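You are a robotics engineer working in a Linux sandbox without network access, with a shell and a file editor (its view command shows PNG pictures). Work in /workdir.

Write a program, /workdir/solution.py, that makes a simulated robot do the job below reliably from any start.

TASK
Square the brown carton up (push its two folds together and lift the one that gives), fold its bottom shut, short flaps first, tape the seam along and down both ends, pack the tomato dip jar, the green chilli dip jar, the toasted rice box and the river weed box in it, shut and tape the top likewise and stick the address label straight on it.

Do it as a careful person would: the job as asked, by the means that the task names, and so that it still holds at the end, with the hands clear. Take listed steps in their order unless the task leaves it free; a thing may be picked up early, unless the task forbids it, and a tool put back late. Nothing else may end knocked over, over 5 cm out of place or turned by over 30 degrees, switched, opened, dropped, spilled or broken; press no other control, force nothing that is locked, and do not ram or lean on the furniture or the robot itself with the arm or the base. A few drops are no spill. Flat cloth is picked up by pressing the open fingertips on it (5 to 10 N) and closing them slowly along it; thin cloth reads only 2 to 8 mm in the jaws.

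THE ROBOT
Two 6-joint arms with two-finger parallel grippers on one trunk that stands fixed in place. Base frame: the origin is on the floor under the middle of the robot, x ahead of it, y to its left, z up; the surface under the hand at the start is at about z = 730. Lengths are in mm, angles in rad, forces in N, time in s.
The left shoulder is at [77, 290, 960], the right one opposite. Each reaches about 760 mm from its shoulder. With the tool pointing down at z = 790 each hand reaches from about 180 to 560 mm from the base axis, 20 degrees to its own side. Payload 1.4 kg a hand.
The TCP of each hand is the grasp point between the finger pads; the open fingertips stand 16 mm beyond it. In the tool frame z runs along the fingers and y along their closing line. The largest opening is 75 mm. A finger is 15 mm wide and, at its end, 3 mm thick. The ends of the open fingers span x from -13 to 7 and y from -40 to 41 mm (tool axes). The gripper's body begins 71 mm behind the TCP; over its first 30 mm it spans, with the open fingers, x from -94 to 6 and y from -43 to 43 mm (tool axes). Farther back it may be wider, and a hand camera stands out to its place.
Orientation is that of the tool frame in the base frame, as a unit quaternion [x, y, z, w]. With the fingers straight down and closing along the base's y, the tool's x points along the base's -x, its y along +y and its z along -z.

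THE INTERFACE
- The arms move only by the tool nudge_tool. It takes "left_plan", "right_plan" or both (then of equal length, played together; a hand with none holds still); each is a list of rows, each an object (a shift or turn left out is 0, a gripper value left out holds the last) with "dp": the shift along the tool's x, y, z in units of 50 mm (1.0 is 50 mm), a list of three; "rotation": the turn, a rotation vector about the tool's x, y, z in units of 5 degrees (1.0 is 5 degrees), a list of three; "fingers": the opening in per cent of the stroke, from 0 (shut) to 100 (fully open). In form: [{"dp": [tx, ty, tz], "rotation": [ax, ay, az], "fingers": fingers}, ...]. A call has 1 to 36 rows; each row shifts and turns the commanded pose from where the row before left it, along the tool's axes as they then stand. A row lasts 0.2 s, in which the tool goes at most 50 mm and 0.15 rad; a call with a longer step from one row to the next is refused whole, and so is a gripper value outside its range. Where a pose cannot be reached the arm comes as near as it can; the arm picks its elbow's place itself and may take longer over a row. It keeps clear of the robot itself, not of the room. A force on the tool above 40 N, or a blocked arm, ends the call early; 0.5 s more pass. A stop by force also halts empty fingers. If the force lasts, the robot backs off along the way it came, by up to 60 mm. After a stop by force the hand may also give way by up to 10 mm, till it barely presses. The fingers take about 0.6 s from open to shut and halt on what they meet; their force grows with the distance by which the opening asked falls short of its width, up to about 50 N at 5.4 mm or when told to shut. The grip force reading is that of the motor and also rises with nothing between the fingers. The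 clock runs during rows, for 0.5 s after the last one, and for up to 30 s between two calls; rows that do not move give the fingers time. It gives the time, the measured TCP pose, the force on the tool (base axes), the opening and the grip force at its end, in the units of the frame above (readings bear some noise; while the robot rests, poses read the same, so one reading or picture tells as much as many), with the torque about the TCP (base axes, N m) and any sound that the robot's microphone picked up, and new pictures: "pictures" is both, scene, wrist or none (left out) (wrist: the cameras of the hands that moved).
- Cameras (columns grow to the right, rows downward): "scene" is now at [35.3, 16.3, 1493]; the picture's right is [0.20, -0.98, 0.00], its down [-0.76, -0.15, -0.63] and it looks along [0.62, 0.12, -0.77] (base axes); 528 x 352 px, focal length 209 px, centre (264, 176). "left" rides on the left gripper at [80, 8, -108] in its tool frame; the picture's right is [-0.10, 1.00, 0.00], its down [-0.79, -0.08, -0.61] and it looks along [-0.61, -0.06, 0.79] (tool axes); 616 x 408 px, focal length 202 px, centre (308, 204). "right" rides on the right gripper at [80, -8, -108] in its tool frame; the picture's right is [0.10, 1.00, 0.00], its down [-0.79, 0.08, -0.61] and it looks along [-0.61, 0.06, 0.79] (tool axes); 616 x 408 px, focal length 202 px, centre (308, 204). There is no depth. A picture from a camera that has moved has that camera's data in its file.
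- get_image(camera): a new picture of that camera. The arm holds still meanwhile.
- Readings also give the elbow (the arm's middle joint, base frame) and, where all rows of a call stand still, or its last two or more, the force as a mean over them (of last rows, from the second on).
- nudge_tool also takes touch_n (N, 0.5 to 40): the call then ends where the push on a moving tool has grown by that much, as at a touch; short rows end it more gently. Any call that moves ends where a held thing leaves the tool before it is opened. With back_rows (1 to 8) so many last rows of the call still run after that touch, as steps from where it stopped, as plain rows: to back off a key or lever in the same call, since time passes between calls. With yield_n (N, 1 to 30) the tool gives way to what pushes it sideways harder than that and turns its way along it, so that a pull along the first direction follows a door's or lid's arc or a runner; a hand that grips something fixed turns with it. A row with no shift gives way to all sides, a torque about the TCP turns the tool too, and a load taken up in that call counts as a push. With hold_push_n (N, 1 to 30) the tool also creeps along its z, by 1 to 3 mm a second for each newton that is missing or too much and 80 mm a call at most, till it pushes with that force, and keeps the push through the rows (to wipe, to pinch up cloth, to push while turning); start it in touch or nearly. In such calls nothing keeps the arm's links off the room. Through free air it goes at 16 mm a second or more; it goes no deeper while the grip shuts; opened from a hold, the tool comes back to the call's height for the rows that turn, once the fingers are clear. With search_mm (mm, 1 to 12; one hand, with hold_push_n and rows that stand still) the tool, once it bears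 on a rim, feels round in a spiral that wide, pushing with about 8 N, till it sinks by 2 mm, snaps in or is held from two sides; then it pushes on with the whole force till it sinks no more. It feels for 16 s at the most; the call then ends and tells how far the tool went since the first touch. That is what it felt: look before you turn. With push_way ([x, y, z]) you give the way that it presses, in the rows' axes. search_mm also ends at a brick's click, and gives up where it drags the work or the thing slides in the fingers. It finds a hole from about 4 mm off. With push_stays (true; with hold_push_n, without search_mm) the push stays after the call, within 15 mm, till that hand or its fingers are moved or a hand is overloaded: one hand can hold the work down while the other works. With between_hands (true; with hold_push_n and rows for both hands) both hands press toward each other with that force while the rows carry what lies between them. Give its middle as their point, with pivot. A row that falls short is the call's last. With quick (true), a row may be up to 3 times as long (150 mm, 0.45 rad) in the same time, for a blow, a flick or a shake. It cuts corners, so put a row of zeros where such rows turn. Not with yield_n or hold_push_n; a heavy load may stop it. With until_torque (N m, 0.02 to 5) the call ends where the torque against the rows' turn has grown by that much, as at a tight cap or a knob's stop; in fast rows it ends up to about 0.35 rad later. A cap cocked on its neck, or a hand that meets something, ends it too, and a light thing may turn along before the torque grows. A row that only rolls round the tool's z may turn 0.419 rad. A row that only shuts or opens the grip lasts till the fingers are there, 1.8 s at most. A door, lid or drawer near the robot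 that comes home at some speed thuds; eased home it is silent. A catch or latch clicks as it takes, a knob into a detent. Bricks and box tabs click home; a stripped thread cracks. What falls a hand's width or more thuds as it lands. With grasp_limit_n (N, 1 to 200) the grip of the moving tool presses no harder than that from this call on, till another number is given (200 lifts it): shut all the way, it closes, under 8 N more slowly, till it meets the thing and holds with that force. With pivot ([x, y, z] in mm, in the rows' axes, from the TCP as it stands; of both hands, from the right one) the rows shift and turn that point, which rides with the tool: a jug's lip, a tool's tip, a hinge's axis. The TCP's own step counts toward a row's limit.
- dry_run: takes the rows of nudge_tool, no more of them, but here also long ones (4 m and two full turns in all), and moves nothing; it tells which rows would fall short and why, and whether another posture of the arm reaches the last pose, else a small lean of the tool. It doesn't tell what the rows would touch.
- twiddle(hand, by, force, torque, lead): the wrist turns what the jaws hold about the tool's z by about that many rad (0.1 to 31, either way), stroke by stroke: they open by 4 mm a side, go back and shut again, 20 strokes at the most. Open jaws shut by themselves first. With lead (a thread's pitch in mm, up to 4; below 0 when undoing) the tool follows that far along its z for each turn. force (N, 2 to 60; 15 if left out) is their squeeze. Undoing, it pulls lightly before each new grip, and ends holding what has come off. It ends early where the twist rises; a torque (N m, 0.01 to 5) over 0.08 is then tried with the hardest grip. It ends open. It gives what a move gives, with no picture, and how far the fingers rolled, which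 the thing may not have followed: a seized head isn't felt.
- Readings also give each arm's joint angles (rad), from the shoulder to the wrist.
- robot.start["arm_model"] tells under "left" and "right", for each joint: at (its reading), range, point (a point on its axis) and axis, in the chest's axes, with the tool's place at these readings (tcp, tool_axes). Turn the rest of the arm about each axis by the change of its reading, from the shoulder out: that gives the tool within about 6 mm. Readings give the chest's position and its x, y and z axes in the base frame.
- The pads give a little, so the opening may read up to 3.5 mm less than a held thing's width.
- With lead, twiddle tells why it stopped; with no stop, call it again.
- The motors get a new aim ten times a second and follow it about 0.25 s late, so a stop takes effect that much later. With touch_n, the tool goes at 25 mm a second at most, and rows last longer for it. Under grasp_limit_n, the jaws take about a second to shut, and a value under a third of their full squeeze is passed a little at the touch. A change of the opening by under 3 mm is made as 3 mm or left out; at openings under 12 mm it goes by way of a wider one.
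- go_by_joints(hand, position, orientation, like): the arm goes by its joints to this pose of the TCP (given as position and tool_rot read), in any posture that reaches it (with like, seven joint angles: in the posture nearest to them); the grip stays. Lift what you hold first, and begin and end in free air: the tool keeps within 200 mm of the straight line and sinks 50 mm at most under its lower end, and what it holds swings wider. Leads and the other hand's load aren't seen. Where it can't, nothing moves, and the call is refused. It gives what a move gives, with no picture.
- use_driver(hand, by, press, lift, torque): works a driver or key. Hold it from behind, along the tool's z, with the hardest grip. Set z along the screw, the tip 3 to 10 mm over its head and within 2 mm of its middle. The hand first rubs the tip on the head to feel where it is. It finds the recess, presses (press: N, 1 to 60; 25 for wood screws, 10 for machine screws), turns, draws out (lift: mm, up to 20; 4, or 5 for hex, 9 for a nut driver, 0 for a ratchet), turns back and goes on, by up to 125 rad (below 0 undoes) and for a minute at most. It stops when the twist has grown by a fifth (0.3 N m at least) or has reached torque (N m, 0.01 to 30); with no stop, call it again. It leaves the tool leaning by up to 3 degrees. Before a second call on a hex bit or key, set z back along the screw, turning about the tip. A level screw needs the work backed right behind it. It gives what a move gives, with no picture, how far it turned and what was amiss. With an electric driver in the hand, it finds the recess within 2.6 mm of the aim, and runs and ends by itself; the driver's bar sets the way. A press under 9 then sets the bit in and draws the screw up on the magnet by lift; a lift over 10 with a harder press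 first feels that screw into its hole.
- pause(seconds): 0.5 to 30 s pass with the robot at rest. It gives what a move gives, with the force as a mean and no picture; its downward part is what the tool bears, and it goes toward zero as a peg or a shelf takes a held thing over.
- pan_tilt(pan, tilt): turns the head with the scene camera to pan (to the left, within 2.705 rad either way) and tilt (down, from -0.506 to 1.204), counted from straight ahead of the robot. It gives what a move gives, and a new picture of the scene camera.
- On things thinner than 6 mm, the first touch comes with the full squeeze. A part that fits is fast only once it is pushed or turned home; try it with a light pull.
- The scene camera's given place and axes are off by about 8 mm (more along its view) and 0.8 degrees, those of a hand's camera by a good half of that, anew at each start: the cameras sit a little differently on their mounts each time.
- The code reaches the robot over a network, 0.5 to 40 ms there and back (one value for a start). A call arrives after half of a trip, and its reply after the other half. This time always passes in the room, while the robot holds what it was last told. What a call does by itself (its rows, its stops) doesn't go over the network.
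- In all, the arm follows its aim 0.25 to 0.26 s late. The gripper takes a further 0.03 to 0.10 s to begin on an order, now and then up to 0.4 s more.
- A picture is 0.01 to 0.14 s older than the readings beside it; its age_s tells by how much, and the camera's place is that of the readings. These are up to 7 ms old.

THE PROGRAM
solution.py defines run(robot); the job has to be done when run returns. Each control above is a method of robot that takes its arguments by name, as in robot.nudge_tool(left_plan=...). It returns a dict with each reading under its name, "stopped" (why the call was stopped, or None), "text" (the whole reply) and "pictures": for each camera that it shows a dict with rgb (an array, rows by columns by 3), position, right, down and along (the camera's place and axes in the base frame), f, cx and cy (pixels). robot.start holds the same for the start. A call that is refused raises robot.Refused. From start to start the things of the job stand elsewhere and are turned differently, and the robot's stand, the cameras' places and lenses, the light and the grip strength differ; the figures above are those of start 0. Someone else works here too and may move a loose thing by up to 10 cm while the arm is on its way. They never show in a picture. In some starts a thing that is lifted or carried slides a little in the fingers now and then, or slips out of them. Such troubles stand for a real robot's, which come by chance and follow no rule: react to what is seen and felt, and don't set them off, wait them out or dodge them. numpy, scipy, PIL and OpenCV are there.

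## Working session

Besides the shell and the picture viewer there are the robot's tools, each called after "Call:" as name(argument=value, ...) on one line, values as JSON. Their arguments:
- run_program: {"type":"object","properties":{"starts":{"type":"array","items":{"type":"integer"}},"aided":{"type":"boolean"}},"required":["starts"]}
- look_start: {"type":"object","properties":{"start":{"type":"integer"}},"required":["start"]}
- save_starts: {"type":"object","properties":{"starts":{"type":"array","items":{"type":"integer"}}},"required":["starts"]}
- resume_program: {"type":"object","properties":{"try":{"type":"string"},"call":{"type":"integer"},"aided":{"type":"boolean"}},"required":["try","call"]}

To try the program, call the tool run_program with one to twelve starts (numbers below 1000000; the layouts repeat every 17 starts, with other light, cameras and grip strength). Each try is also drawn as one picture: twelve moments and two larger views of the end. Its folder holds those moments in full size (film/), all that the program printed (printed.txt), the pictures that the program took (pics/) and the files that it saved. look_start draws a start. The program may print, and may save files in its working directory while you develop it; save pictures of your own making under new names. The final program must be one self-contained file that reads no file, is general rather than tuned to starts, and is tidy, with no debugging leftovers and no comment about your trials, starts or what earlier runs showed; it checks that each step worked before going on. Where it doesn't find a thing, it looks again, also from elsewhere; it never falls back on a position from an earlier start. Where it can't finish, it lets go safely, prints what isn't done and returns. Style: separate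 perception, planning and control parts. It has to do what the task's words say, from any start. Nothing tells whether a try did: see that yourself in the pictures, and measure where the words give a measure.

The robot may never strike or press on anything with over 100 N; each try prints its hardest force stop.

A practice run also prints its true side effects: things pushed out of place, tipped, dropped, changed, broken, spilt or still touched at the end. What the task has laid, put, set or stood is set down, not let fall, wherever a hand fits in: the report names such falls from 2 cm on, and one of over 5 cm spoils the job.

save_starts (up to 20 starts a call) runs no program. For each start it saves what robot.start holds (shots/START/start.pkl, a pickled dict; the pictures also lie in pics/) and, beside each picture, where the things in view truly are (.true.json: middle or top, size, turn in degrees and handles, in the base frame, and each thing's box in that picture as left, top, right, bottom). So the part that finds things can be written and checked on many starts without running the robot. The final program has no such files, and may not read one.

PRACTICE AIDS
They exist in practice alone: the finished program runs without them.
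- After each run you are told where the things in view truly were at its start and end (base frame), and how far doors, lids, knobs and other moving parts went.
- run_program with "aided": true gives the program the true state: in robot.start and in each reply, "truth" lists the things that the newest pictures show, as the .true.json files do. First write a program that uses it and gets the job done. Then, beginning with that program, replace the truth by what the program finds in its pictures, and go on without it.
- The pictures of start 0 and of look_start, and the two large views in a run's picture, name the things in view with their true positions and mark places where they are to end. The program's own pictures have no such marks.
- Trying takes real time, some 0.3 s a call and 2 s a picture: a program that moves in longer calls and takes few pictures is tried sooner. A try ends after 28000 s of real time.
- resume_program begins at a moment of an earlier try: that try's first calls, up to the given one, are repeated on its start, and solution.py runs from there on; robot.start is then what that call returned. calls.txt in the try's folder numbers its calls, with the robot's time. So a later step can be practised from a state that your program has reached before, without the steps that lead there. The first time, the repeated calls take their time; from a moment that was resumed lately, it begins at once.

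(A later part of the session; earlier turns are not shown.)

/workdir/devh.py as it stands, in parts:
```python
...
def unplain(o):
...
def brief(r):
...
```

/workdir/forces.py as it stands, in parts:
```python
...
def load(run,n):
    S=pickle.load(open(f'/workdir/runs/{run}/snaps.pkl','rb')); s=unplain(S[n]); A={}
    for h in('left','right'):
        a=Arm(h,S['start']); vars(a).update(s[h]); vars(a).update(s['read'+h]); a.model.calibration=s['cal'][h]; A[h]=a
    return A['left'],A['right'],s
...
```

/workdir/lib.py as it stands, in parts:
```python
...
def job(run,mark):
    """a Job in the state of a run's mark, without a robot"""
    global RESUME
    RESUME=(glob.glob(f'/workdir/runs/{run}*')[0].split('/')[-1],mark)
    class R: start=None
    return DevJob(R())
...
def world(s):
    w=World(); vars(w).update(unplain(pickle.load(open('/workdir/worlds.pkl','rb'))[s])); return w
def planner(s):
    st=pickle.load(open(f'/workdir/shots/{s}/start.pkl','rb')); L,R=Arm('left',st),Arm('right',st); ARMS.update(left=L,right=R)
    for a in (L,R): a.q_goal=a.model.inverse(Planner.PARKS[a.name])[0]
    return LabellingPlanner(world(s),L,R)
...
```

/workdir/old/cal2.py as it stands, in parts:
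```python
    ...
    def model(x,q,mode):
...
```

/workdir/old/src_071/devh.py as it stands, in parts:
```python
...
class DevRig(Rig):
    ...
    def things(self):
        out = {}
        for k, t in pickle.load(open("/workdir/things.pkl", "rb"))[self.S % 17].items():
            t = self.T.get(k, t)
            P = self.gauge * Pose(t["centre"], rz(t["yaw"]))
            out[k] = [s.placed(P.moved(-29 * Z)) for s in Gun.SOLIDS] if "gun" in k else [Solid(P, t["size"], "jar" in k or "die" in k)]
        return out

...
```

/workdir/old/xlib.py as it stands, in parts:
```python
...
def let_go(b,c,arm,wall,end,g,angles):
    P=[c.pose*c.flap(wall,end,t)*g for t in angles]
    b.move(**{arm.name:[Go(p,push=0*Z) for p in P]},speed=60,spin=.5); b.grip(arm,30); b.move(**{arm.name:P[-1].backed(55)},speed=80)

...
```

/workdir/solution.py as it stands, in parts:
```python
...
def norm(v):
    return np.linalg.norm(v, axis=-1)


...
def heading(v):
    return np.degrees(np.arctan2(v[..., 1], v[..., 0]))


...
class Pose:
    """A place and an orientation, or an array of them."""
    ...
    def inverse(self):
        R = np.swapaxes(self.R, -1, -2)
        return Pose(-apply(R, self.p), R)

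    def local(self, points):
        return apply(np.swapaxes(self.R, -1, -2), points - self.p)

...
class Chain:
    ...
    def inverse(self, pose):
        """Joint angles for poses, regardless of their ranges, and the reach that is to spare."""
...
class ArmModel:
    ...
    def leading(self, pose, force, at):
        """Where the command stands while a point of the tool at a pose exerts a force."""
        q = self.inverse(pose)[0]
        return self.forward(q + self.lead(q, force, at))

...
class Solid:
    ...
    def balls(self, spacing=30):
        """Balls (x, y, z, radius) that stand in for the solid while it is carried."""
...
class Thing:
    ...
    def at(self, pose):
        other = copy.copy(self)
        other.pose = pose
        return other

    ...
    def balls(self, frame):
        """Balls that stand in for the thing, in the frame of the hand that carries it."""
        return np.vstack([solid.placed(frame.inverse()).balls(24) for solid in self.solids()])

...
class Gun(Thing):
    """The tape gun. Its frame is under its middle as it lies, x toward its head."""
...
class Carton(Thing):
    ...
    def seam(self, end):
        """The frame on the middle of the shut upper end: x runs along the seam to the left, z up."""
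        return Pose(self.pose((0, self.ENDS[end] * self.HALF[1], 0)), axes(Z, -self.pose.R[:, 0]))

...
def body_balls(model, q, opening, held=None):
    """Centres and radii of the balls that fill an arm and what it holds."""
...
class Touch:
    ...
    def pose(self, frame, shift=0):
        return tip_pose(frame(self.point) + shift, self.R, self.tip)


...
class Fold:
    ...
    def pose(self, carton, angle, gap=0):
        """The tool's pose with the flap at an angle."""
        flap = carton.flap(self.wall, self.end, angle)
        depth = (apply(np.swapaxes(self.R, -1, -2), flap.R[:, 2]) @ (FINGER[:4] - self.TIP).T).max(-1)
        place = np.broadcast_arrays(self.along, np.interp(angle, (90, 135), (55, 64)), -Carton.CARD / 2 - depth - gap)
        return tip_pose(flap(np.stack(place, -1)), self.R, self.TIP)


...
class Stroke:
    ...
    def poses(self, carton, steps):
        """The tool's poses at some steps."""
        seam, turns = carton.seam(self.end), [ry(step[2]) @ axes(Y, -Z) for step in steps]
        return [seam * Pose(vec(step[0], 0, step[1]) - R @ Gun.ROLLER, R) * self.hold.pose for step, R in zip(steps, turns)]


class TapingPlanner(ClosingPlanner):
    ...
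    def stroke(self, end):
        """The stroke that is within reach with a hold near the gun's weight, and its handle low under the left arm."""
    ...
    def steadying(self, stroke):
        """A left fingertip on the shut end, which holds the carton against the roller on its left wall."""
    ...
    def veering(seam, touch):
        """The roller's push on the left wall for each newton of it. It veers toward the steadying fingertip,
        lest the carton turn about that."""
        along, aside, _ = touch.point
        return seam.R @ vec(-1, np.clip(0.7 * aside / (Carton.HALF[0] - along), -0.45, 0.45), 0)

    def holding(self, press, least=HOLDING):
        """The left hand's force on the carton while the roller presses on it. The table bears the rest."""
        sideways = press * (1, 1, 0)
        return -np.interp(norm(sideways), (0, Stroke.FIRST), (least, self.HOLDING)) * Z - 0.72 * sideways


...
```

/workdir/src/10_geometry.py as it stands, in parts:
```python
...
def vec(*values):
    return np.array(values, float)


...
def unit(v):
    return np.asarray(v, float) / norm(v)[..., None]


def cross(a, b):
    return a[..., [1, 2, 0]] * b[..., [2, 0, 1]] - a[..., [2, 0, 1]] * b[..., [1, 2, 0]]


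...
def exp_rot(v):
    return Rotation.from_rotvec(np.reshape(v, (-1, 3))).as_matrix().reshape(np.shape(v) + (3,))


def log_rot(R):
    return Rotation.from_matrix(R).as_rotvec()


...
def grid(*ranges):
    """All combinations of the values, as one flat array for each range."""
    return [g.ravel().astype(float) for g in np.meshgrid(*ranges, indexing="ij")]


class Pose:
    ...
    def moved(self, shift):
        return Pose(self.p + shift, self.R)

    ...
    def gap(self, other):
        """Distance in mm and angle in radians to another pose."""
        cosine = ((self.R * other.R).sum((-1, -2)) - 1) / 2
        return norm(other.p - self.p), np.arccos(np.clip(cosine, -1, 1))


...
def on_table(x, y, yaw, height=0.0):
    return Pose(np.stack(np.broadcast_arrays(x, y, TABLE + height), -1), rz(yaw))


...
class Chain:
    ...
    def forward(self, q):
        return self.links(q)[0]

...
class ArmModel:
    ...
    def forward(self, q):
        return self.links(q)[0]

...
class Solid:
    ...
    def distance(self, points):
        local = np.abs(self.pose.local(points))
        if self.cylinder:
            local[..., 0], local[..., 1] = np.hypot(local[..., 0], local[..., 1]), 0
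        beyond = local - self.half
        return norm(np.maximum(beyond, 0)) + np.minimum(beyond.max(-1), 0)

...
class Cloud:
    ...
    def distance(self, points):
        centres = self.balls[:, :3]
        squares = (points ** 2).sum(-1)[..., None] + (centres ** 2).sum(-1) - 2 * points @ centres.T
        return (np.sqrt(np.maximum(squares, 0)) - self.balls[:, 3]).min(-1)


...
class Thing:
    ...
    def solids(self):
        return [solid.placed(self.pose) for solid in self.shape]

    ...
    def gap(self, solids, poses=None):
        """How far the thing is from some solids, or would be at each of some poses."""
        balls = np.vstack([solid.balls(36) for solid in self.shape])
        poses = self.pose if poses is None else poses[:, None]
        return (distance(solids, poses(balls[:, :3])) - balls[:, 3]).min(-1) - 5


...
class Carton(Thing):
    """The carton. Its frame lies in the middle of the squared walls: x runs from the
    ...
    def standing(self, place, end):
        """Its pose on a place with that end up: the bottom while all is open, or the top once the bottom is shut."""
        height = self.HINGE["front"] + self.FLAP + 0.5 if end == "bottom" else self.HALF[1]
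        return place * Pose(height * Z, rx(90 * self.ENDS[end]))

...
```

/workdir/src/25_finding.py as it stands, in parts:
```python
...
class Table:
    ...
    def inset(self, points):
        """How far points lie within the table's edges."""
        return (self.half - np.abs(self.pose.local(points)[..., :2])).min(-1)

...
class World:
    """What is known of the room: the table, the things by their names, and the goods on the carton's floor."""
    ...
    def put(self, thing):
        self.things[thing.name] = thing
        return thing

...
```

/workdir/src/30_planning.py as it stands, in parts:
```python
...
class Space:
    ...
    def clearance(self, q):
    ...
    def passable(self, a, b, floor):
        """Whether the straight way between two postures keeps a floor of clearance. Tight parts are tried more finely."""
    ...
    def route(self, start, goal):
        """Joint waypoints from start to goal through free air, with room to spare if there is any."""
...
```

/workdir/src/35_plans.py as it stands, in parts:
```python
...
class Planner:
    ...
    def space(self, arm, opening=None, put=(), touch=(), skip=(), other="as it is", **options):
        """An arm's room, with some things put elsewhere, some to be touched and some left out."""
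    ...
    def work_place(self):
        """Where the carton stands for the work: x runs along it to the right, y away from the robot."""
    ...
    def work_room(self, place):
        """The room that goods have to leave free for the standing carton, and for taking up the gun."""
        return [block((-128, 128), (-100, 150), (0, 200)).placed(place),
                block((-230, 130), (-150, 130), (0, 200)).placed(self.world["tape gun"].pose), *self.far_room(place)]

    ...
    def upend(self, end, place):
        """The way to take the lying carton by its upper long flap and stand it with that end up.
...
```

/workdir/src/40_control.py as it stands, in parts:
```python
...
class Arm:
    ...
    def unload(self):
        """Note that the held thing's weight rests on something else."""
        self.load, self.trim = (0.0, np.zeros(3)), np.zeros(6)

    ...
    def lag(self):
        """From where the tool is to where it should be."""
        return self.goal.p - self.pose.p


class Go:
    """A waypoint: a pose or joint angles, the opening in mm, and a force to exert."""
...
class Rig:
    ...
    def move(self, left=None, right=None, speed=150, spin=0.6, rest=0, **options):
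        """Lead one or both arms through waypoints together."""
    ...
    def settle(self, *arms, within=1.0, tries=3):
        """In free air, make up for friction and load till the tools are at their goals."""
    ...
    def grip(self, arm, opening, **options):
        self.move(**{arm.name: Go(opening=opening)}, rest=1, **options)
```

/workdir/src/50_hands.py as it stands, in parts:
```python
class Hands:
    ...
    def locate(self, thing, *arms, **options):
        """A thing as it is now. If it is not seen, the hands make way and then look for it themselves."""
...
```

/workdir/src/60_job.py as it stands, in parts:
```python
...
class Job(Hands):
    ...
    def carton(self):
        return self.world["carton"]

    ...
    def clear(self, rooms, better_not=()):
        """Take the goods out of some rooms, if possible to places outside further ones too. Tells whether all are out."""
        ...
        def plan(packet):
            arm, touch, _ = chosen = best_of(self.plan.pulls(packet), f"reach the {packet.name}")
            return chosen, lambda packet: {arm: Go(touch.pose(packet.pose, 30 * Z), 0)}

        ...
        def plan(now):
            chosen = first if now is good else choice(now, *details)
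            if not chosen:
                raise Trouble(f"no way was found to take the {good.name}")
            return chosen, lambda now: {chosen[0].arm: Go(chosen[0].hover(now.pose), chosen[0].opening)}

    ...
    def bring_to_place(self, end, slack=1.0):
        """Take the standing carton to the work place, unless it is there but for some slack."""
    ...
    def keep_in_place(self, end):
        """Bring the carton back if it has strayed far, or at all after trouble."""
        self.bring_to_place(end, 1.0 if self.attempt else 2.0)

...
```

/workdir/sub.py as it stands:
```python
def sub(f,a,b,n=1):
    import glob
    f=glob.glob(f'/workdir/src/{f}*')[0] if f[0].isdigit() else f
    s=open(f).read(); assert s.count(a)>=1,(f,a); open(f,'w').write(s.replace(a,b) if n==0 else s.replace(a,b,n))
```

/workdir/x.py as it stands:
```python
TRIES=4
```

```bash
cd /workdir && sed -n 330,350p runs/122_start34/log.txt | cut -c1-230; echo; sed -n 400,420p runs/122_start39/log.txt | cut -c1-230; echo; sed -n 398,412p runs/122_start49/log.txt | cut -c1-230; grep -h "steadying" runs/122_start{34,35,38,39,41,43,49}/log.txt | cut -c1-200; sed -n 137,181p devh.py; cat lib.py | grep -n "^def " 
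```

```text
[368]      R [323. 138. 954.] lag[ 0.  2. -5.] w21.8
[368] plan steadying 0.3s Touch([ 50. -50.   0.] z[ -8. -93. -35.] x[-98.  13. -13.])
[369]      L [500. -66. 932.] lag[ 0.  0. -0.] w0.0
[370]      L [499. -66. 902.] lag[ 1. -0.  4.] p[-0. -0. -2.] F[-2.  1.  0.] w0.0
[371]      L [499. -66. 902.] lag[ 1. -0.  4.] p[ 0.  0. -2.] F[-0.  1.  0.] w0.0 R [325. 137. 955.] lag[ 0.  0. -6.] w21.8
[372]      L [498. -68. 903.] lag[3. 1. 3.] p[-1.  1. -4.] F[-0. -2.  3.] w0.0 R [326. 135. 952.] lag[-0.  2. -3.] p[ 1. -1. -0.] F[-1.  0. -4.] w21.8
[373]      L [496. -67. 903.] lag[5. 1. 3.] p[-2.  1. -5.] F[-2. -1.  4.] w0.0 R [326. 135. 953.] lag[-1.  2. -4.] p[ 3. -2. -0.] F[-1.  2. -4.] w21.8
[374]      L [495. -67. 904.] lag[6. 1. 3.] p[-3.  2. -7.] F[-1. -1.  6.] w0.0 R [327. 136. 953.] lag[-2.  1. -4.] p[ 4. -2. -0.] F[-2.  3. -4.] w21.8
[375]      L [494. -68. 905.] lag[7. 2. 1.] p[-4.  2. -8.] F[ 3. -1.  9.] w0.0 R [328. 138. 951.] lag[-3. -1. -2.] p[ 5. -3. -0.] F[-2.  4. -5.] w21.8
[376]    >> heard: rip
[376]      L [494. -67. 906.] lag[ 7.  1. -0.] p[ -5.   3. -10.] F[ 6. -4. 10.] w0.0 R [329. 138. 951.] lag[-3. -1. -2.] p[ 6. -4. -0.] F[-4.  4. -4.] w21.8
[377]    >> heard: rip
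[377]      L [493. -68. 906.] lag[8. 1. 0.] p[ -5.   3. -10.] F[ 3. -3. 10.] w0.0 R [331. 136. 941.] lag[-3. -3. -3.] p[ 6. -4. -1.] F[-3.  5. -4.] w21.8
[378]      L [493. -68. 906.] lag[8. 1. 0.] p[ -5.   3. -10.] F[ 4. -3.  9.] w0.0 R [334. 131. 930.] lag[-3. -3. -3.] p[ 6. -4. -1.] F[-3.  4. -5.] w21.8
[379]    >> right hand out of reach, approached as far as the arm can: row 9 (row 9: the arm would meet the other arm; short by 6.0 mm and 0.017 rad)
[379]      L [491. -67. 905.] lag[10.  0.  1.] p[-3.  2. -8.] F[ 1. -3.  7.] w0.0 R [356.  96. 976.] lag[ 11. -22.  28.] p[ 4. -2. -1.] F[-2.  3. -4.] w21.8 J0.17@1
[380]    >> right hand out of reach, approached as far as the arm can: row 1 (row 1: the arm would meet the other arm; short by 9.0 mm and 0.035 rad)
[380]      L [491. -66. 905.] lag[10.  0.  1.] p[-3.  2. -8.] F[ 1. -2.  8.] w0.0 R [351.  99. 970.] lag[ 33. -51.  54.] p[ 4. -2. -0.] F[-2.  4. -4.] w21.8 J0.32@1
[381]      L [491. -65. 902.] lag[10. -1.  4.] p[-1.  1. -5.] F[-0.  1.  5.] w0.0 R [349.  95. 961.] lag[ 36. -49.  63.] p[ 2. -1. -0.] F[-2. -2. -4.] w21.8 J0.32@1
[382]      L [492. -66. 902.] lag[ 9. -0.  4.] p[ 0.  0. -2.] F[ 2. -1.  1.] w0.0 R [347.  95. 955.] lag[ 39. -51.  69.] w21.8 J0.32@1
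[383]      L [489. -65. 902.] lag[ 3. -1.  1.] w0.0

[445]      R [ 364.   55. 1057.] lag[ 0.  5. -4.] p[-0.  0. -2.] F[ 0. -1. -2.] w21.7
[446]      R [ 365.   56. 1057.] lag[-1.  4. -5.] w21.7
[447]      R [ 335.  100. 1022.] lag[ 0.  6. -3.] w21.7
[448]      R [327. 115. 952.] lag[-1.  5. -3.] w21.7
[448] plan steadying 0.2s Touch([ 50. -50.   0.] z[-10. -93. -35.] x[-98.  15. -13.])
[449]      L [503. -86. 933.] lag[ 1.  0. -0.] w0.0
[450]      L [502. -87. 904.] lag[1. 2. 4.] p[-0. -0. -2.] F[-4.  2.  1.] w0.0
[451]      L [503. -85. 904.] lag[ 0. -0.  3.] p[ 0.  0. -2.] F[-1. -1.  2.] w0.0 R [328. 114. 955.] lag[-0.  3. -5.] w21.7
[452]      L [503. -86. 905.] lag[1. 1. 3.] p[-1.  1. -3.] F[-3.  1.  3.] w0.0 R [328. 114. 954.] lag[-1.  3. -4.] p[ 1. -1. -0.] F[-0.  0. -4.] w21.7
[453]      L [502. -86. 905.] lag[2. 1. 2.] p[-2.  1. -4.] F[-1.  0.  4.] w0.0 R [328. 115. 954.] lag[-0.  3. -5.] p[ 2. -1. -0.] F[-0.  1. -4.] w21.7
[454]      L [501. -86. 907.] lag[3. 1. 1.] p[-2.  2. -6.] F[ 2. -1.  6.] w0.0 R [329. 115. 953.] lag[-2.  2. -4.] p[ 3. -2. -0.] F[-2. -0. -4.] w21.7
[455]    >> left hand out of reach, approached as far as the arm can: row 2 (row 2: the arm would meet the other arm; short by 3.0 mm and 0.017 rad)
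[455]      L [500. -86. 908.] lag[ 3.  1. -1.] p[-3.  2. -7.] F[ 2. -1.  6.] w0.0 R [330. 116. 953.] lag[-2.  1. -3.] p[ 4. -3. -0.] F[-3.  3. -4.] w21.7
[456]    >> left hand out of reach, approached as far as the arm can: row 1 (row 1: the arm would meet the other arm; short by 4.0 mm and 0.017 rad)
[456]    >> heard: rip
[456]      L [498. -87. 908.] lag[ 5.  2. -0.] p[-4.  3. -8.] F[-2.  0.  7.] w0.0 R [330. 117. 952.] lag[-2.  0. -3.] p[ 5. -3. -0.] F[-2.  2. -3.] w21.7
[457]    >> left hand out of reach, approached as far as the arm can: row 1 (row 1: the arm would meet the other arm; short by 5.0 mm and 0.017 rad)
[457]      L [499. -87. 910.] lag[ 4.  1. -3.] p[ -5.   3. -10.] F[ 0. -1.  6.] w0.0 R [330. 118. 951.] lag[-3. -0. -2.] p[ 6. -4. -1.] F[-2.  2. -2.] w21.7
[458]    >> heard: rip
[458]      L [500. -87. 911.] lag[ 4.  1. -3.] p[ -5.   3. -10.] F[-0. -2.  5.] w0.0 R [333. 115. 941.] lag[-2. -1. -2.] p[ 6. -4. -1.] F[-3.  4. -3.] w21.7
[459]      L [500. -87. 911.] lag[ 4.  1. -3.] p[ -5.   3. -10.] F[ 0. -2.  7.] w0.0 R [335. 112. 929.] lag[-2. -3. -1.] p[ 6. -4. -1.] F[-1.  5. -4.] w21.7

[446]      L [505. -83. 907.] lag[ 1. -0.  2.] p[-1.  0. -3.] F[ 0. -1.  3.] w0.0 R [334. 119. 959.] lag[-1.  2. -7.] p[ 1. -1. -0.] F[ 1.  3. -6.] w21.7
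[447]      L [504. -84. 907.] lag[2. 0. 2.] p[-2.  1. -4.] F[-1.  0.  6.] w0.0 R [335. 119. 959.] lag[-2.  1. -7.] p[ 2. -1. -0.] F[-1.  2. -3.] w21.7
[448]      L [501. -83. 908.] lag[ 5. -0.  1.] p[-2.  1. -6.] F[-0. -0.  4.] w0.0 R [336. 120. 958.] lag[-3.  1. -6.] p[ 3. -2. -0.] F[-1.  2. -3.] w21.7
[449]    >> heard: rip
[449]      L [500. -83. 909.] lag[ 6. -0. -1.] p[-3.  2. -7.] F[ 4. -0.  8.] w0.0 R [336. 121. 957.] lag[-3. -0. -5.] p[ 4. -3. -0.] F[-2.  1. -3.] w21.7
[450]      L [498. -83. 909.] lag[ 8. -0. -0.] p[-4.  2. -8.] F[ 3. -1.  8.] w0.0 R [337. 122. 956.] lag[-4. -2. -4.] p[ 5. -3. -1.] F[-3.  3. -4.] w21.7
[451]      L [496. -82. 910.] lag[10. -1. -2.] p[ -5.   3. -10.] F[ 4. -1. 10.] w0.0 R [337. 122. 957.] lag[-5. -2. -5.] p[ 6. -4. -1.] F[-4.  3. -3.] w21.7
[452]      L [496. -82. 909.] lag[10. -1. -1.] p[ -5.   3. -10.] F[ 3. -1.  9.] w0.0 R [341. 120. 948.] lag[-6. -4. -7.] p[ 6. -4. -1.] F[-4.  6. -4.] w21.7
[453]      L [496. -82. 909.] lag[10. -1. -1.] p[ -5.   3. -10.] F[ 3. -1. 10.] w0.0 R [343. 115. 933.] lag[-5. -3. -3.] p[ 6. -4. -1.] F[-2.  3. -4.] w21.7
[454]    >> right hand out of reach, approached as far as the arm can: row 8 (row 8: the arm would meet the other arm; short by 9.0 mm and 0.035 rad)
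[454]      L [494. -82. 908.] lag[12. -1.  1.] p[-3.  2. -8.] F[ 4. -0.  9.] w0.0 R [360.  85. 969.] lag[ 14. -28.  37.] p[ 4. -2. -2.] F[-2.  4. -3.] w21.7 J0.22@1
[455]    >> right hand out of reach, approached as far as the arm can: row 1 (row 1: the arm would meet the other arm; short by 7.0 mm and 0.035 rad)
[455]      L [494. -82. 908.] lag[12. -1.  1.] p[-3.  2. -8.] F[ 2. -0.  9.] w0.0 R [354.  87. 964.] lag[ 37. -56.  62.] p[ 4. -2. -1.] F[-3.  3. -5.] w21.7 J0.36@1
[456]      L [495. -81. 906.] lag[12. -2.  3.] p[-1.  1. -5.] F[-3.  1.  6.] w0.0 R [354.  84. 957.] lag[ 39. -55.  69.] p[ 2. -1. -0.] F[-1.  0. -4.] w21.7 J0.36@1
[457]      L [499. -81. 905.] lag[ 8. -2.  4.] p[ 0.  0. -2.] F[-3.  0.  3.] w0.0 R [353.  83. 950.] lag[ 42. -56.  76.] w21.7 J0.36@1
[368] plan steadying 0.3s Touch([ 50. -50.   0.] z[ -8. -93. -35.] x[-98.  13. -13.])
[505] plan steadying 0.2s Touch([ 50. -50.   0.] z[-12. -88. -45.] x[-99.  13.   1.])
[978] plan steadying 0.3s Touch([ 50. -50.   0.] z[-12. -88. -45.] x[-99.  13.   1.])
[476] plan steadying 0.2s Touch([ 50. -50.   0.] z[-13. -88. -45.] x[-99.  14.   1.])
[912] plan steadying 0.2s Touch([ 50. -50.   0.] z[-13. -88. -45.] x[-99.  14.   1.])
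[547] plan steadying 0.2s Touch([ 50. -50.   0.] z[-12. -88. -45.] x[-99.  13.   1.])
[998] plan steadying 0.2s Touch([ 50. -50.   0.] z[-12. -88. -45.] x[-99.  13.   1.])
[448] plan steadying 0.2s Touch([ 50. -50.   0.] z[-10. -93. -35.] x[-98.  15. -13.])
[920] plan steadying 0.2s Touch([ 50. -50.   0.] z[-11. -88. -45.] x[-99.  11.   1.])
[407] plan steadying 0.2s Touch([ 50. -50.   0.] z[-12. -88. -45.] x[-99.  13.   1.])
[869] plan steadying 0.2s Touch([ 50. -50.   0.] z[-12. -88. -45.] x[-99.  13.   1.])
[428] plan steadying 0.2s Touch([ 50. -50.   0.] z[-13. -88. -45.] x[-99.  14.   1.])
[911] plan steadying 0.2s Touch([ 50. -50.   0.] z[-13. -88. -45.] x[-99.  14.   1.])
[441] plan steadying 0.3s Touch([ 50. -50.   0.] z[ -9. -93. -35.] x[-98.  15. -13.])
[574] plan steadying 0.2s Touch([ 50. -50.   0.] z[-12. -88. -45.] x[-99.  13.   1.])
[688] plan steadying 0.2s Touch([ 50. -50.   0.] z[-12. -88. -45.] x[-99.  13.   1.])
[804] plan steadying 0.2s Touch([ 50. -50.   0.] z[-13. -88. -45.] x[-99.  14.   1.])
def _trace(cls, *names):
    for name in names:
        def wrapped(self, *a, _f=getattr(cls, name), _n=name, **k):
            t = time.process_time(); r = _f(self, *a, **k)
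            log("plan", _n, f"{time.process_time() - t:.1f}s", brief(r)); return r
        setattr(cls, name, wrapped)


def brief(r):
    if isinstance(r, Pose): return f"<{r.p.round(0)} x{(100 * r.R[:, 0]).round(0)} z{(100 * r.R[:, 2]).round(0)}>"
    if isinstance(r, Hold): return f"Hold({r.arm.name} {brief(r.pose)} {r.opening})"
    if isinstance(r, Touch): return f"Touch({r.point} z{(100 * r.R[:, 2]).round(0)} x{(100 * r.R[:, 0]).round(0)})"
    if isinstance(r, Fold): return f"Fold({r.wall} {r.along} z{(100 * r.R[:, 2]).round(0)} x{(100 * r.R[:, 0]).round(0)})"
    if isinstance(r, Stroke): return f"Stroke({brief(r.hold)} {r.last[0][2]})"
    if isinstance(r, dict): return " ".join(brief(v) for v in r.values())
    if isinstance(r, (list, tuple)): return " ".join(brief(v) for v in r)
    return str(r)


_trace(ClosingPlanner, "crease", "fold", "flap_turn")
_trace(PackingPlanner, "packing", "staging")
_trace(LabellingPlanner, "label_grip", "dab")
_trace(Eyes, "taped_share", "check_grip")
_trace(TapingPlanner, "stroke", "gun_turn", "gun_haul", "steadying", "shutting")
_trace(Planner, *[n for n, f in vars(Planner).items() if callable(f) and not isinstance(f, staticmethod) and n not in
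                  ("__init__", "other", "space", "lookouts", "press", "picks", "free_spots", "fold_demands", "squaring_room", "work_room", "pick_demand", "carry", "retreat", "stopovers", "tipping")])


def run(robot):
    j = DevJob(robot)
    try: main(j)
    except SystemExit:
        print([l for l in LOG if "!!" in l][-1]); j.snaps["fail"] = dict(n=DevRig.n, world=plain(vars(j.world)))
    except Exception as e:
        log(traceback.format_exc()); say("!!", repr(e), *[f"{f.name}:{f.lineno}" for f in traceback.extract_tb(e.__traceback__)[2:]])
        j.snaps["fail"] = dict(n=DevRig.n, world=plain(vars(j.world)))
    finally: j.save()


def main(j): say("undone", j.do())


RESUME = STOP = None
TRIES = 9
START = 1
4:def views(run):
12:def job(run,mark):
18:def rect(v,F,xr,yr,z=0,sc=3,g=20):
31:def draw(f,i=0,sc=2,pad=15):
38:def sheet(ims,cols,w,h,out='/workdir/pics/a.png'):
43:def world(s):
45:def planner(s):
49:def topmap(w,extra=(),title='',k=.3,pts=()):
63:def fk(s,mark='fail'):
```

```bash
cd /workdir && cat lib.py | sed -n 1,17p; cat > /tmp/s.py <<'E'
from lib import *
import lib
for S in (34,39,49,35,38,41,43):
    j=job(f'122_start{S}','fold1'); p=j.plan; c=j.carton
    st=p.stroke('bottom'); gun=j.world.things.pop('tape gun')
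    j.right.held=gun.at(Pose()).balls(st.hold.pose)
    t=p.steadying(st); seam=c.seam('bottom'); L,R=j.left,j.right
    out=[]
    for step in st.last:
        press=step[4]*p.veering(seam,t)
        ro=st.hold.pose.local(Gun.ROLLER)
        other=body_balls(R.model,R.model.inverse(R.model.leading(st.poses(c,[step])[0],press,ro))[0],22)
        ql=L.model.inverse(L.model.leading(t.pose(seam),p.holding(press,2),t.tip))[0]
        mine=body_balls(L.model,ql,0)
        d=norm(mine[0][:,None]-other[0])-mine[1][:,None]-other[1]
        i,k=np.unravel_index(d.argmin(),d.shape)
        out.append(f"{d.min():.0f}({i-len(mine[1])},{k-len(other[1])})")
    print(S,c.pose.p.round(0),round(heading(c.pose.R[:,0])),brief(t),st.last[0][2],*out)
E
cat src/*.py devh.py x.py > solution.py; python - < /tmp/s.py
```

```text
import glob,pickle,sys,time,json,warnings
warnings.filterwarnings('ignore')
exec(''.join(open(f).read() for f in sorted(glob.glob('/workdir/src/*.py')))+open('/workdir/devh.py').read())
def views(run):
    out=[]
    f=open(glob.glob(f'/workdir/runs/{run}*/views.pkl')[0],'rb'); ds=[]
    while f.peek(1):
        d=pickle.load(f); ds+=d if isinstance(d,list) else [d]
    for d in ds:
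        v=object.__new__(View); v.screens=[]; vars(v).update(unplain(d)); v.cache={}; out.append(v)
    return out
def job(run,mark):
    """a Job in the state of a run's mark, without a robot"""
    global RESUME
    RESUME=(glob.glob(f'/workdir/runs/{run}*')[0].split('/')[-1],mark)
    class R: start=None
    return DevJob(R())
34 [ 479. -136.  853.] -57 Touch([ 50. -50.   0.] z[ -9. -93. -35.] x[-98.  14. -13.]) 82.0 30(-2,-32) 33(-2,-28) 42(-2,-28) 43(-10,-57) 38(-3,-36) 69(-3,-36) 60(-3,-36)
39 [ 480. -153.  853.] -57 Touch([ 50. -50.   0.] z[-10. -93. -35.] x[-98.  15. -13.]) 82.0 19(-2,-32) 23(-2,-28) 30(-3,-32) 37(-3,-32) 32(-3,-36) 74(-3,-36) 64(-3,-36)
49 [ 483. -153.  855.] -57 Touch([ 50. -50.   0.] z[-10. -93. -35.] x[-98.  15. -13.]) 82.0 28(-2,-32) 33(-2,-28) 41(-2,-28) 46(-10,-57) 39(-3,-36) 74(-3,-36) 65(-3,-36)
35 [ 482. -138.  855.] -53 Touch([ 50. -50.   0.] z[-13. -88. -45.] x[-99.  14.   1.]) 82.0 19(-2,-32) 24(-3,-32) 29(-3,-32) 34(-3,-32) 34(-3,-36) 76(-10,-57) 53(-10,-57)
38 [ 492. -137.  855.] -52 Touch([ 50. -50.   0.] z[-12. -88. -45.] x[-99.  13.   1.]) 82.0 40(-2,-32) 42(-2,-32) 47(-10,-55) 39(-10,-55) 46(-3,-36) 75(-10,-57) 53(-10,-57)
41 [ 485. -131.  854.] -48 Touch([ 25. -50.   0.] z[-12. -88. -45.] x[-99.  13.   1.]) 66.0 35(-2,-36) 27(-3,-32) 31(-3,-32) 38(-3,-32) 44(-3,-36) 72(-3,-36) 65(-3,-36)
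43 [ 480. -132.  855.] -53 Touch([ 50. -50.   0.] z[-13. -88. -45.] x[-99.  14.   1.]) 74.0 22(-2,-32) 29(-2,-32) 36(-3,-32) 31(-10,-57) 41(-3,-36) 70(-3,-36) 52(-10,-57)
```

```bash
cd /workdir && cat > /tmp/s.py <<'E'
from lib import *
import re
for S in (34,35,38,39,41,43,49):
    sn=pickle.load(open(f'runs/122_start{S}/snaps.pkl','rb'))
    pl=unplain(sn['survey'])['job']['place']
    out=[f"{S} place {pl.p[:2].round(0)} {heading(pl.R[:,0]):.0f}:"]
    for m in "up1 fold1 tape1 up2 weed fold2 tape2".split():
        if m in sn:
            c=unplain(sn[m])['world']['things']['carton']; out.append(f"{m} {(c.pose.p-pl.p)[:2].round(0)} {heading(c.pose.R[:,0]):.0f}")
    print(*out)
for s in range(17):
    p=planner(s); pl=p.work_place(); t=p.world.table
    res=[]
    for yaw in (-47,-50,-53):
        f=on_table(*pl.p[:2],yaw)(np.column_stack(grid((-108, 0, 108), (-78, 78), (20,))))
        res.append(round(t.inset(f).min()))
    print(s,pl.p[:2].round(0),round(heading(pl.R[:,0])),res,'table',round(heading(t.pose.R[:,0])),t.half.round(0))
E
python - < /tmp/s.py; sed -n 43,48p lib.py
```

```text
34 place [ 485. -130.] -50: up1 [-3.  6.] -50 fold1 [-6. -6.] -57 tape1 [-0. -1.] -50 up2 [2. 1.] -50 weed [ 5. -1.] -50 fold2 [ 4. -3.] -52 tape2 [ 3. -3.] -51
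35 place [ 485. -130.] -50: up1 [-1. -3.] -50 fold1 [-3. -8.] -53 tape1 [-8. -8.] -53 up2 [-2. -0.] -50 weed [-2. -5.] -49 fold2 [  6. -14.] -50 tape2 [  4. -13.] -50
38 place [ 495. -130.] -50: up1 [ 1. -0.] -50 fold1 [-3. -7.] -52 tape1 [-4. -9.] -52 up2 [2. 2.] -50 weed [-1. -4.] -49 fold2 [  3. -16.] -50 tape2 [  3. -15.] -50
39 place [ 485. -130.] -50: up1 [-0. -3.] -51 fold1 [ -5. -23.] -57 tape1 [  1. -29.] -57 up2 [-2.  3.] -50 weed [8. 9.] -46 fold2 [8. 5.] -48 tape2 [11.  5.] -47
41 place [ 485. -130.] -50: up1 [-3.  6.] -48 fold1 [-0. -1.] -48 tape1 [-2. -5.] -47 up2 [ 1. -1.] -51 weed [ 1. -0.] -50 fold2 [ 4. -4.] -50 tape2 [ 3. -4.] -50
43 place [ 485. -130.] -50: up1 [ 1. -1.] -50 fold1 [-5. -2.] -53 tape1 [ -1. -10.] -53 up2 [-0.  1.] -50 weed [-1. -2.] -49 fold2 [ 1. -7.] -50 tape2 [-1. -8.] -50
49 place [ 485. -130.] -50: up1 [ 1. -3.] -50 fold1 [ -2. -23.] -57
0 [ 485. -130.] -50 [102, 104, 106] table 0 [322. 398.]
1 [ 485. -130.] -50 [48, 49, 51] table 0 [326. 400.]
2 [ 485. -130.] -50 [155, 151, 147] table -45 [324. 409.]
3 [ 485. -130.] -50 [46, 48, 50] table 0 [322. 396.]
4 [ 500. -130.] -50 [13, 15, 17] table 0 [328. 402.]
5 [ 490. -130.] -50 [16, 17, 19] table -1 [326. 399.]
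6 [ 495. -130.] -50 [14, 16, 18] table 1 [334. 407.]
7 [ 485. -130.] -50 [60, 61, 63] table 0 [324. 401.]
8 [ 485. -130.] -50 [39, 41, 43] table 1 [320. 393.]
9 [ 485. -130.] -50 [58, 60, 62] table -1 [321. 398.]
10 [ 480. -130.] -50 [101, 102, 104] table -1 [317. 395.]
11 [ 485. -130.] -50 [54, 56, 57] table -1 [328. 402.]
12 [ 485. -130.] -50 [58, 59, 61] table -1 [327. 405.]
13 [ 510. -130.] -50 [15, 17, 19] table 0 [346. 418.]
14 [ 485. -130.] -50 [38, 39, 41] table -1 [321. 394.]
15 [ 485. -130.] -50 [110, 112, 114] table 0 [324. 400.]
16 [ 485. -130.] -50 [107, 108, 110] table -1 [325. 402.]
def world(s):
    w=World(); vars(w).update(unplain(pickle.load(open('/workdir/worlds.pkl','rb'))[s])); return w
def planner(s):
    st=pickle.load(open(f'/workdir/shots/{s}/start.pkl','rb')); L,R=Arm('left',st),Arm('right',st); ARMS.update(left=L,right=R)
    for a in (L,R): a.q_goal=a.model.inverse(Planner.PARKS[a.name])[0]
    return LabellingPlanner(world(s),L,R)
```

```bash
cd /workdir && cp -r src /tmp/src_ctx9 && cat > /tmp/e.py <<'E'
from sub import sub
# --- low carrying
sub('30','''    def route_with(self, margin, growth, start, goal):
        """A route whose clearance grows with the distance from its ends, up to a margin."""
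        ends = np.array([start, goal])
        places, slack = self.model.forward(ends), np.minimum(self.clearance(ends), margin) - 1.5

        def floor(q):
            length, angle = places.gap(self.model.forward(q)[:, None])
            return np.minimum(margin, (slack + growth * (length + 100 * angle)).min(1))

        if self.passable(start, goal, floor):''','''    def floor(self, margin, growth, start, goal):
        """The clearance that postures on a route need: it grows with the distance from the ends, up to a margin."""
        def needed(q):
            length, angle = places.gap(self.model.forward(q)[..., None, :, :][..., 0, :, :][..., None] if False else self.model.forward(q[..., None, :]))
            return np.minimum(margin, (slack + growth * (length + 100 * angle)).min(-1))

        ends = np.array([start, goal])
        places, slack = self.model.forward(ends), np.minimum(self.clearance(ends), margin) - 1.5
        return needed

    def first_free(self, ways):
        """The waypoints of the first of some rows of postures, all between the same ends, that leads through free air."""
        for batch in np.split(ways, range(0, len(ways), 40))[1:]:
            floor = self.floor(18.0, 0.2, batch[0, 0], batch[0, -1])
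            for way in batch[(self.clearance(batch) >= floor(batch)).all(1)]:
                if all(self.passable(a, b, floor) for a, b in zip(way, way[1:])):
                    return list(way[1:])
        return None

    def route_with(self, margin, growth, start, goal):
        floor = self.floor(margin, growth, start, goal)
        if self.passable(start, goal, floor):''')
sub('30','''places.gap(self.model.forward(q)[..., None, :, :][..., 0, :, :][..., None] if False else self.model.forward(q[..., None, :]))''','''places.gap(self.model.forward(q[..., None, :]))''')
sub('35','''    def lookouts(self, arm, point,''','''    def carrying_ways(self, arm, goal):
        """Rows of postures by which a hand may take what it holds to a pose.

        Those come first that keep it low, level and over the table the most, where a fall would do no harm."""
        (low, high), up = sorted((arm.goal, goal), key=lambda pose: pose.p[2]), arm.holds[1].pose.R[2]
        tilt = unit(cross(low.R @ up, high.R @ up) + 1e-9) * np.arccos(np.clip(up @ low.R.T @ high.R @ up, -1, 1))
        turn = log_rot(exp_rot(-tilt) @ high.R @ low.R.T)
        random, n = np.random.default_rng(0), 1200
        along = np.sort(random.uniform(-0.3, 1.3, (n, 2, 1)).clip(0, 1), 1)
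        via = low.p + along * (high.p - low.p) + random.normal(0, 60, (n, 2, 3)) * (random.random((n, 2, 1)) < 0.6)
        via[::2, 1] = via[::2, 0]
        via[..., 2] = np.maximum(low.p[2] + random.choice((0, 0, 25, 55, 90), (n, 2)), high.p[2] + random.choice((-300, 0, 30), (n, 2)) - (300, 0))
        parts = np.where(random.random((n, 1, 2)) < 0.4, along, np.sort(random.choice((0, 0, 0.5, 1, 1), (n, 2, 2)), 1))
        knots = np.hstack([np.tile([*low.p, 0, 0], (n, 1, 1)), np.dstack([via, parts]), np.tile([*high.p, 1, 1], (n, 1, 1))])
        steps = np.array([np.interp(np.arange(16) / 5, range(4), row) for row in np.eye(4)]).T @ knots
        turns = turn - 2 * np.pi * unit(turn + 1e-9) * (norm(turn) > 1.2) * (random.random((n, 1, 1)) < 0.3)
        poses = Pose(steps[..., :3], exp_rot(steps[..., 4:] * tilt) @ exp_rot(steps[..., 3:4] * turns) @ low.R)
        harm = 1 + (poses.p[..., 2] - low.p[2]) / 40 + 6 * np.arccos((poses.R @ up)[..., 2].clip(-1, 1))
        harm += np.clip(50 - self.world.table.inset(poses.p), 0, 80) / 10
        length, angle = poses[:, :-1].gap(poses[:, 1:])
        q, margin = arm.model.inverse(poses)
        order = np.argsort(((length + 60 * angle) * (harm[:, :-1] + harm[:, 1:])).sum(1))
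        fit = (margin.min(1) >= min(0.05, margin[0, 0], margin[0, -1])) & (np.abs(np.diff(q, axis=1)).max((1, 2)) < 0.9)
        return q[order[fit[order]], ::-1 if low is goal else 1]

    def lookouts(self, arm, point,''')
sub('50','''        way = [Go(posture, opening) for posture in space.route(arm.q_goal, q)]
''','''        laden = arm.holds is not None and arm.holds[0].name in self.origins
        way = laden and space.first_free(self.plan.carrying_ways(arm, arm.model.forward(q)))
        way = [Go(posture, opening) for posture in way or space.route(arm.q_goal, q)]
''')
sub('50','''        self.move(arm, way, speed=230, spin=0.7)
''','''        self.move(arm, way, speed=100 if laden else 230, spin=0.7)
''')
# --- lost things
sub('70','''            thing = arm.holds and arm.holds[0]
            if thing and (arm.lost_hold or thing.name in self.world.things):
                self.rig.grip(arm, 24)
                arm.holds = arm.held = None
                arm.unload()
                self.world.things.setdefault(thing.name, thing.at(self.origins.get(thing.name)))
''','''            if arm.holds and (arm.lost_hold or arm.holds[0].name in self.world.things):
                self.let_go(arm)
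''')
sub('50','''    def grip_card(self, hold):''','''    def let_go(self, arm):
        """Open a hand wherever it is. A thing that it has lost is taken to lie under it, till it is seen."""
        thing, hold = arm.holds
        self.rig.grip(arm, 24)
        arm.holds = arm.held = None
        arm.unload()
        if thing.name in self.origins:
            under = arm.pose * hold.pose.inverse()
            self.lost.append(self.world.put(thing.at(on_table(*under.p[:2], heading(under.R[:, 0])))))

    def grip_card(self, hold):''')
sub('50','''self.world, self.origins = World(), {}''','''self.world, self.origins, self.lost = World(), {}, []''')
sub('70','''                self.locate(self.carton, spread=Carton.LOOSE)
''','''                self.locate(self.carton, spread=Carton.LOOSE)
        while self.lost:
            self.locate(self.world[self.lost.pop().name])
''')
# --- upend landing, standing
sub('60','''            else:
                self.upend(end)''','''            else:
                self.clear(self.plan.work_room(self.place)[:1], self.plan.work_room(self.place))
                self.upend(end)''')
sub('60','''        self.rig.settle(hold.arm, within=2.5, tries=2)
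''','''        self.move(hold.arm, hold.arm.goal.moved(max(0, -hold.arm.lag[2] - 2) * Z), speed=80)
        self.rig.settle(hold.arm, within=3.5, tries=2)
''')
sub('35','''        order = np.argsort(np.hypot(x, y) + np.abs(yaw))
''','''        beyond = distance(self.world.solids("table", "carton"), places[:, None](np.column_stack(grid(range(-108, 109, 27), (105, 130), (20,)))))
        order = np.argsort(np.hypot(x, y) + np.abs(yaw) + 2 * np.clip(10 - beyond.min(1), 0, 30))
''')
# --- place tolerance
sub('60','''    def bring_to_place(self, end, slack=1.0):
        """Take the standing carton to the work place, unless it is there but for some slack."""
        goal = self.carton.standing(self.place, end)
        for _ in range(4):
            if np.all(np.less(self.carton.pose.gap(goal), slack * vec(14, 0.1))):
                return''','''    def bring_to_place(self, end, slack=(14, 0.1)):
        """Take the standing carton to the work place, unless it is there but for some slack (mm and rad)."""
        goal = self.carton.standing(self.place, end)
        for leniency in (1, 1.2, 1.5, 2):
            if np.all(np.less(self.carton.pose.gap(goal), leniency * vec(*slack))):
                return''')
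sub('60','''    def keep_in_place(self, end):
        """Bring the carton back if it has strayed far, or at all after trouble."""
        self.bring_to_place(end, 1.0 if self.attempt else 2.0)''','''    def keep_in_place(self, end, turn=0.2):
        """Bring the carton back if it has strayed far, or at all after trouble."""
        self.bring_to_place(end, (14, min(turn, 0.1)) if self.attempt else (28, turn))''')
sub('63','''        self.keep_in_place(end)
''','''        self.keep_in_place(end, 0.065)
''')
sub('37','''stroke, stroke.last[::3], presses)''','''stroke, stroke.last[:5], presses)''')
sub('37','''grid(range(0, 201, 25), range(-200, 101, 25), range(0, 360, 30), (0, 15, 30))''','''grid(range(-200, 201, 25), range(-200, 201, 25), range(0, 360, 30), (0, 15, 30, 42))''')
E
python /tmp/e.py; sed -n '/^class Carton/,/^# ====/p' src/10_geometry.py | sed -n 1,140p; sed -n 22,101p src/10_geometry.py | grep -A7 "def unit\|def log_rot\|def exp_rot"
```

```text
class Carton(Thing):
    """The carton. Its frame lies in the middle of the squared walls: x runs from the
    left wall to the right, y from the bottom to the top, z from front to back."""
    LENGTH, WIDTH, CARD, FLAP = 210.0, 150.0, 3.5, 75.0
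    HINGE = {"front": 48.0, "right": 44.5, "back": 48.0, "left": 44.5}
    ENDS = {"bottom": -1, "top": 1}
    HALF = vec(LENGTH / 2 + CARD, 48 + CARD / 2, WIDTH / 2 + CARD)
    FLAT, WEIGHT, GIRTH = 2.1, 1.0, 3.0
    taped = ()

    def __init__(self, pose=on_table(0, 0, 0, HALF[2] + 2.2), shear=FLAT):
        self.name, self.paints, self.turns = "carton", ["card", "tape"], range(-90, 90, 6)
        self.pose, self.shear = pose, shear
        self.flaps = {(wall, end): 0.0 for wall in self.HINGE for end in self.ENDS}

    def folded(self, flaps=(), shear=None):
        other = copy.copy(self)
        other.flaps, other.shear = {**self.flaps, **dict(flaps)}, self.shear if shear is None else shear
        return other

    def changed(self, change):
        """After the pose, a change may go on with the shear and the eight flaps."""
        other = super().changed(change)
        if len(change) == 6:
            return other
        return other.folded({key: angle + step for (key, angle), step in zip(self.flaps.items(), change[7:])
                             if key[1] not in self.taped}, self.shear + change[6] * (not self.taped))

    def sealed(self, end):
        other = self.folded({(wall, end): 90 for wall in self.HINGE}, 90)
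        other.taped = (*self.taped, end)
        return other

    def corners(self):
        """The four upright creases: front left, front right, back right, back left."""
        a, b = vec(-self.LENGTH / 2, 0, -self.WIDTH / 2), vec(self.LENGTH / 2, 0, -self.WIDTH / 2)
        side = self.WIDTH * vec(cos(self.shear), 0, sin(self.shear))
        return [a, b, b + side, a + side]

    def wall(self, name):
        """A wall's frame in the carton's: x along it, y up it, z inward. Also its length."""
        corners, i = self.corners(), list(self.HINGE).index(name)
        a, b = corners[i], corners[(i + 1) % 4]
        R = ry(-(0, self.shear, 180, self.shear + 180)[i])
        return Pose((a + b) / 2 - R[:, 2] * self.CARD / 2, R), norm(b - a)

    def hinge(self, name, end, angle=None):
        sign = self.ENDS[end]
        angle = self.flaps[name, end] if angle is None else angle
        return Pose((0, sign * self.HINGE[name], 0), np.diag([sign, sign, 1.0]) @ rx(angle))

    def flap(self, name, end, angle=None):
        """A flap's frame in the room: at its hinge, y out along it, z to its inner face."""
        return self.pose * self.wall(name)[0] * self.hinge(name, end, angle)

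    def panels(self):
        """The twelve boards as solids in the carton's frame."""
        panels = {}
        for name, hinge in self.HINGE.items():
            frame, length = self.wall(name)
            panels[name, "wall"] = Solid(frame, (length, 2 * hinge, self.CARD))
            for end in self.ENDS:
                panels[name, end] = Solid(frame * self.hinge(name, end) * Pose((0, self.FLAP / 2, 0)),
                                          (length - 2 * self.CARD, self.FLAP, self.CARD))
        return panels

    LOOSE = np.concatenate([[10, 10, 2], np.radians([1.5, 1.5, 6]), [6], [6] * 8])

    def standing(self, place, end):
        """Its pose on a place with that end up: the bottom while all is open, or the top once the bottom is shut."""
        height = self.HINGE["front"] + self.FLAP + 0.5 if end == "bottom" else self.HALF[1]
        return place * Pose(height * Z, rx(90 * self.ENDS[end]))

    def seam(self, end):
        """The frame on the middle of the shut upper end: x runs along the seam to the left, z up."""
        return Pose(self.pose((0, self.ENDS[end] * self.HALF[1], 0)), axes(Z, -self.pose.R[:, 0]))

    def floor(self):
        """The frame on the middle of the upright carton's floor: x runs along it to the right, z up."""
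        return on_table(*self.pose.p[:2], heading(self.pose.R[:, 0]), 2 * self.CARD)

    def contains(self, good):
        return bool((np.abs(self.floor().local(good.pose.p)[:2]) < self.HALF[::2] - 10).all())

    def relaxed(self):
        """The carton after the flaps that no tape holds have sprung back."""
        return self.folded({(wall, end): min(angle, 85 if wall in ("left", "right") else 48)
                            for (wall, end), angle in self.flaps.items() if end not in self.taped})

    def variants(self):
        """The states in which trouble may have left the carton, the likeliest first."""
        if max(self.flaps[wall, "top"] for wall in self.HINGE) > 30:
            return [self.relaxed(), self]
        place = on_table(*self.pose.p[:2], heading(self.pose.R[:, 0]))
        ends = [self.HALF[1] if self.flaps["front", end] > 45 else 123.5 for end in self.ENDS]
        rolled = [self.relaxed().folded(shear=88).at(place * Pose(height * Z, rx(angle)))
                  for angle, height in ((0, self.HALF[2]), (90, ends[0]), (180, self.HALF[2]), (-90, ends[1]))]
        sheared = [self.folded(shear=shear) for shear in (self.FLAT, 20, 40, 65) if self.pose.R[2, 2] > 0.9 and not self.taped]
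        return [self.relaxed(), self, *sheared, *sorted(rolled, key=lambda other: self.pose.gap(other.pose)[1])]

    @staticmethod
    def long_walls(end):
        """The near and the far wall of the carton at the work place, with that end up."""
        return ("front", "back")[::-Carton.ENDS[end]]

    @staticmethod
    def rest_after(angle):
        """The angle that a flap springs back to after it was bent."""
        return 0.6 * np.sign(angle) * max(0, abs(angle) - 10)

    @staticmethod
    def bending_force(angle, rest):
        """The force near a short flap's edge that bends it from its rest to an angle."""
        return 0.4 + 0.1 * min(angle - rest, 0.4 * angle + 6, 47)

    def pushed_to(self, name, end, tool):
        """The angle to which the shut fingers at a pose have pushed a flap."""
        _, out, inward = self.flap(name, end, 0).local(tool(FINGER)).T
        reach = np.hypot(out, inward)
        angles = np.degrees(np.arctan2(inward, out) + self.CARD / 2 / reach)
        return wrap(angles[reach <= max(self.FLAP, reach.min() + 1)] - 90).max() + 90

    def gripped_at(self, name, end, tool):
        """The angle of a flap that lies between the pads of a tool."""
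        _, out, inward = self.flap(name, end, 0).R.T @ tool.R[:, 1]
        return (np.degrees(np.arctan2(-out, inward)) + 60) % 180 - 60

    def outline(self):
        """Points round the flat carton, in its frame."""
        x, y = grid(np.linspace(-105, 255, 9), np.linspace(-123, 123, 7))
        return np.column_stack([x, y, 0 * x + 6 - self.HALF[2]])[(np.abs(x - 75) > 179) | (np.abs(y) > 122)]

    @property
    def shape(self):
        return list(self.panels().values())

    marks = shape
def unit(v):
    return np.asarray(v, float) / norm(v)[..., None]


def cross(a, b):
    return a[..., [1, 2, 0]] * b[..., [2, 0, 1]] - a[..., [2, 0, 1]] * b[..., [1, 2, 0]]


--
def exp_rot(v):
    return Rotation.from_rotvec(np.reshape(v, (-1, 3))).as_matrix().reshape(np.shape(v) + (3,))


def log_rot(R):
    return Rotation.from_matrix(R).as_rotvec()


def wrap(degrees, period=360):
    return (degrees + period / 2) % period - period / 2
```

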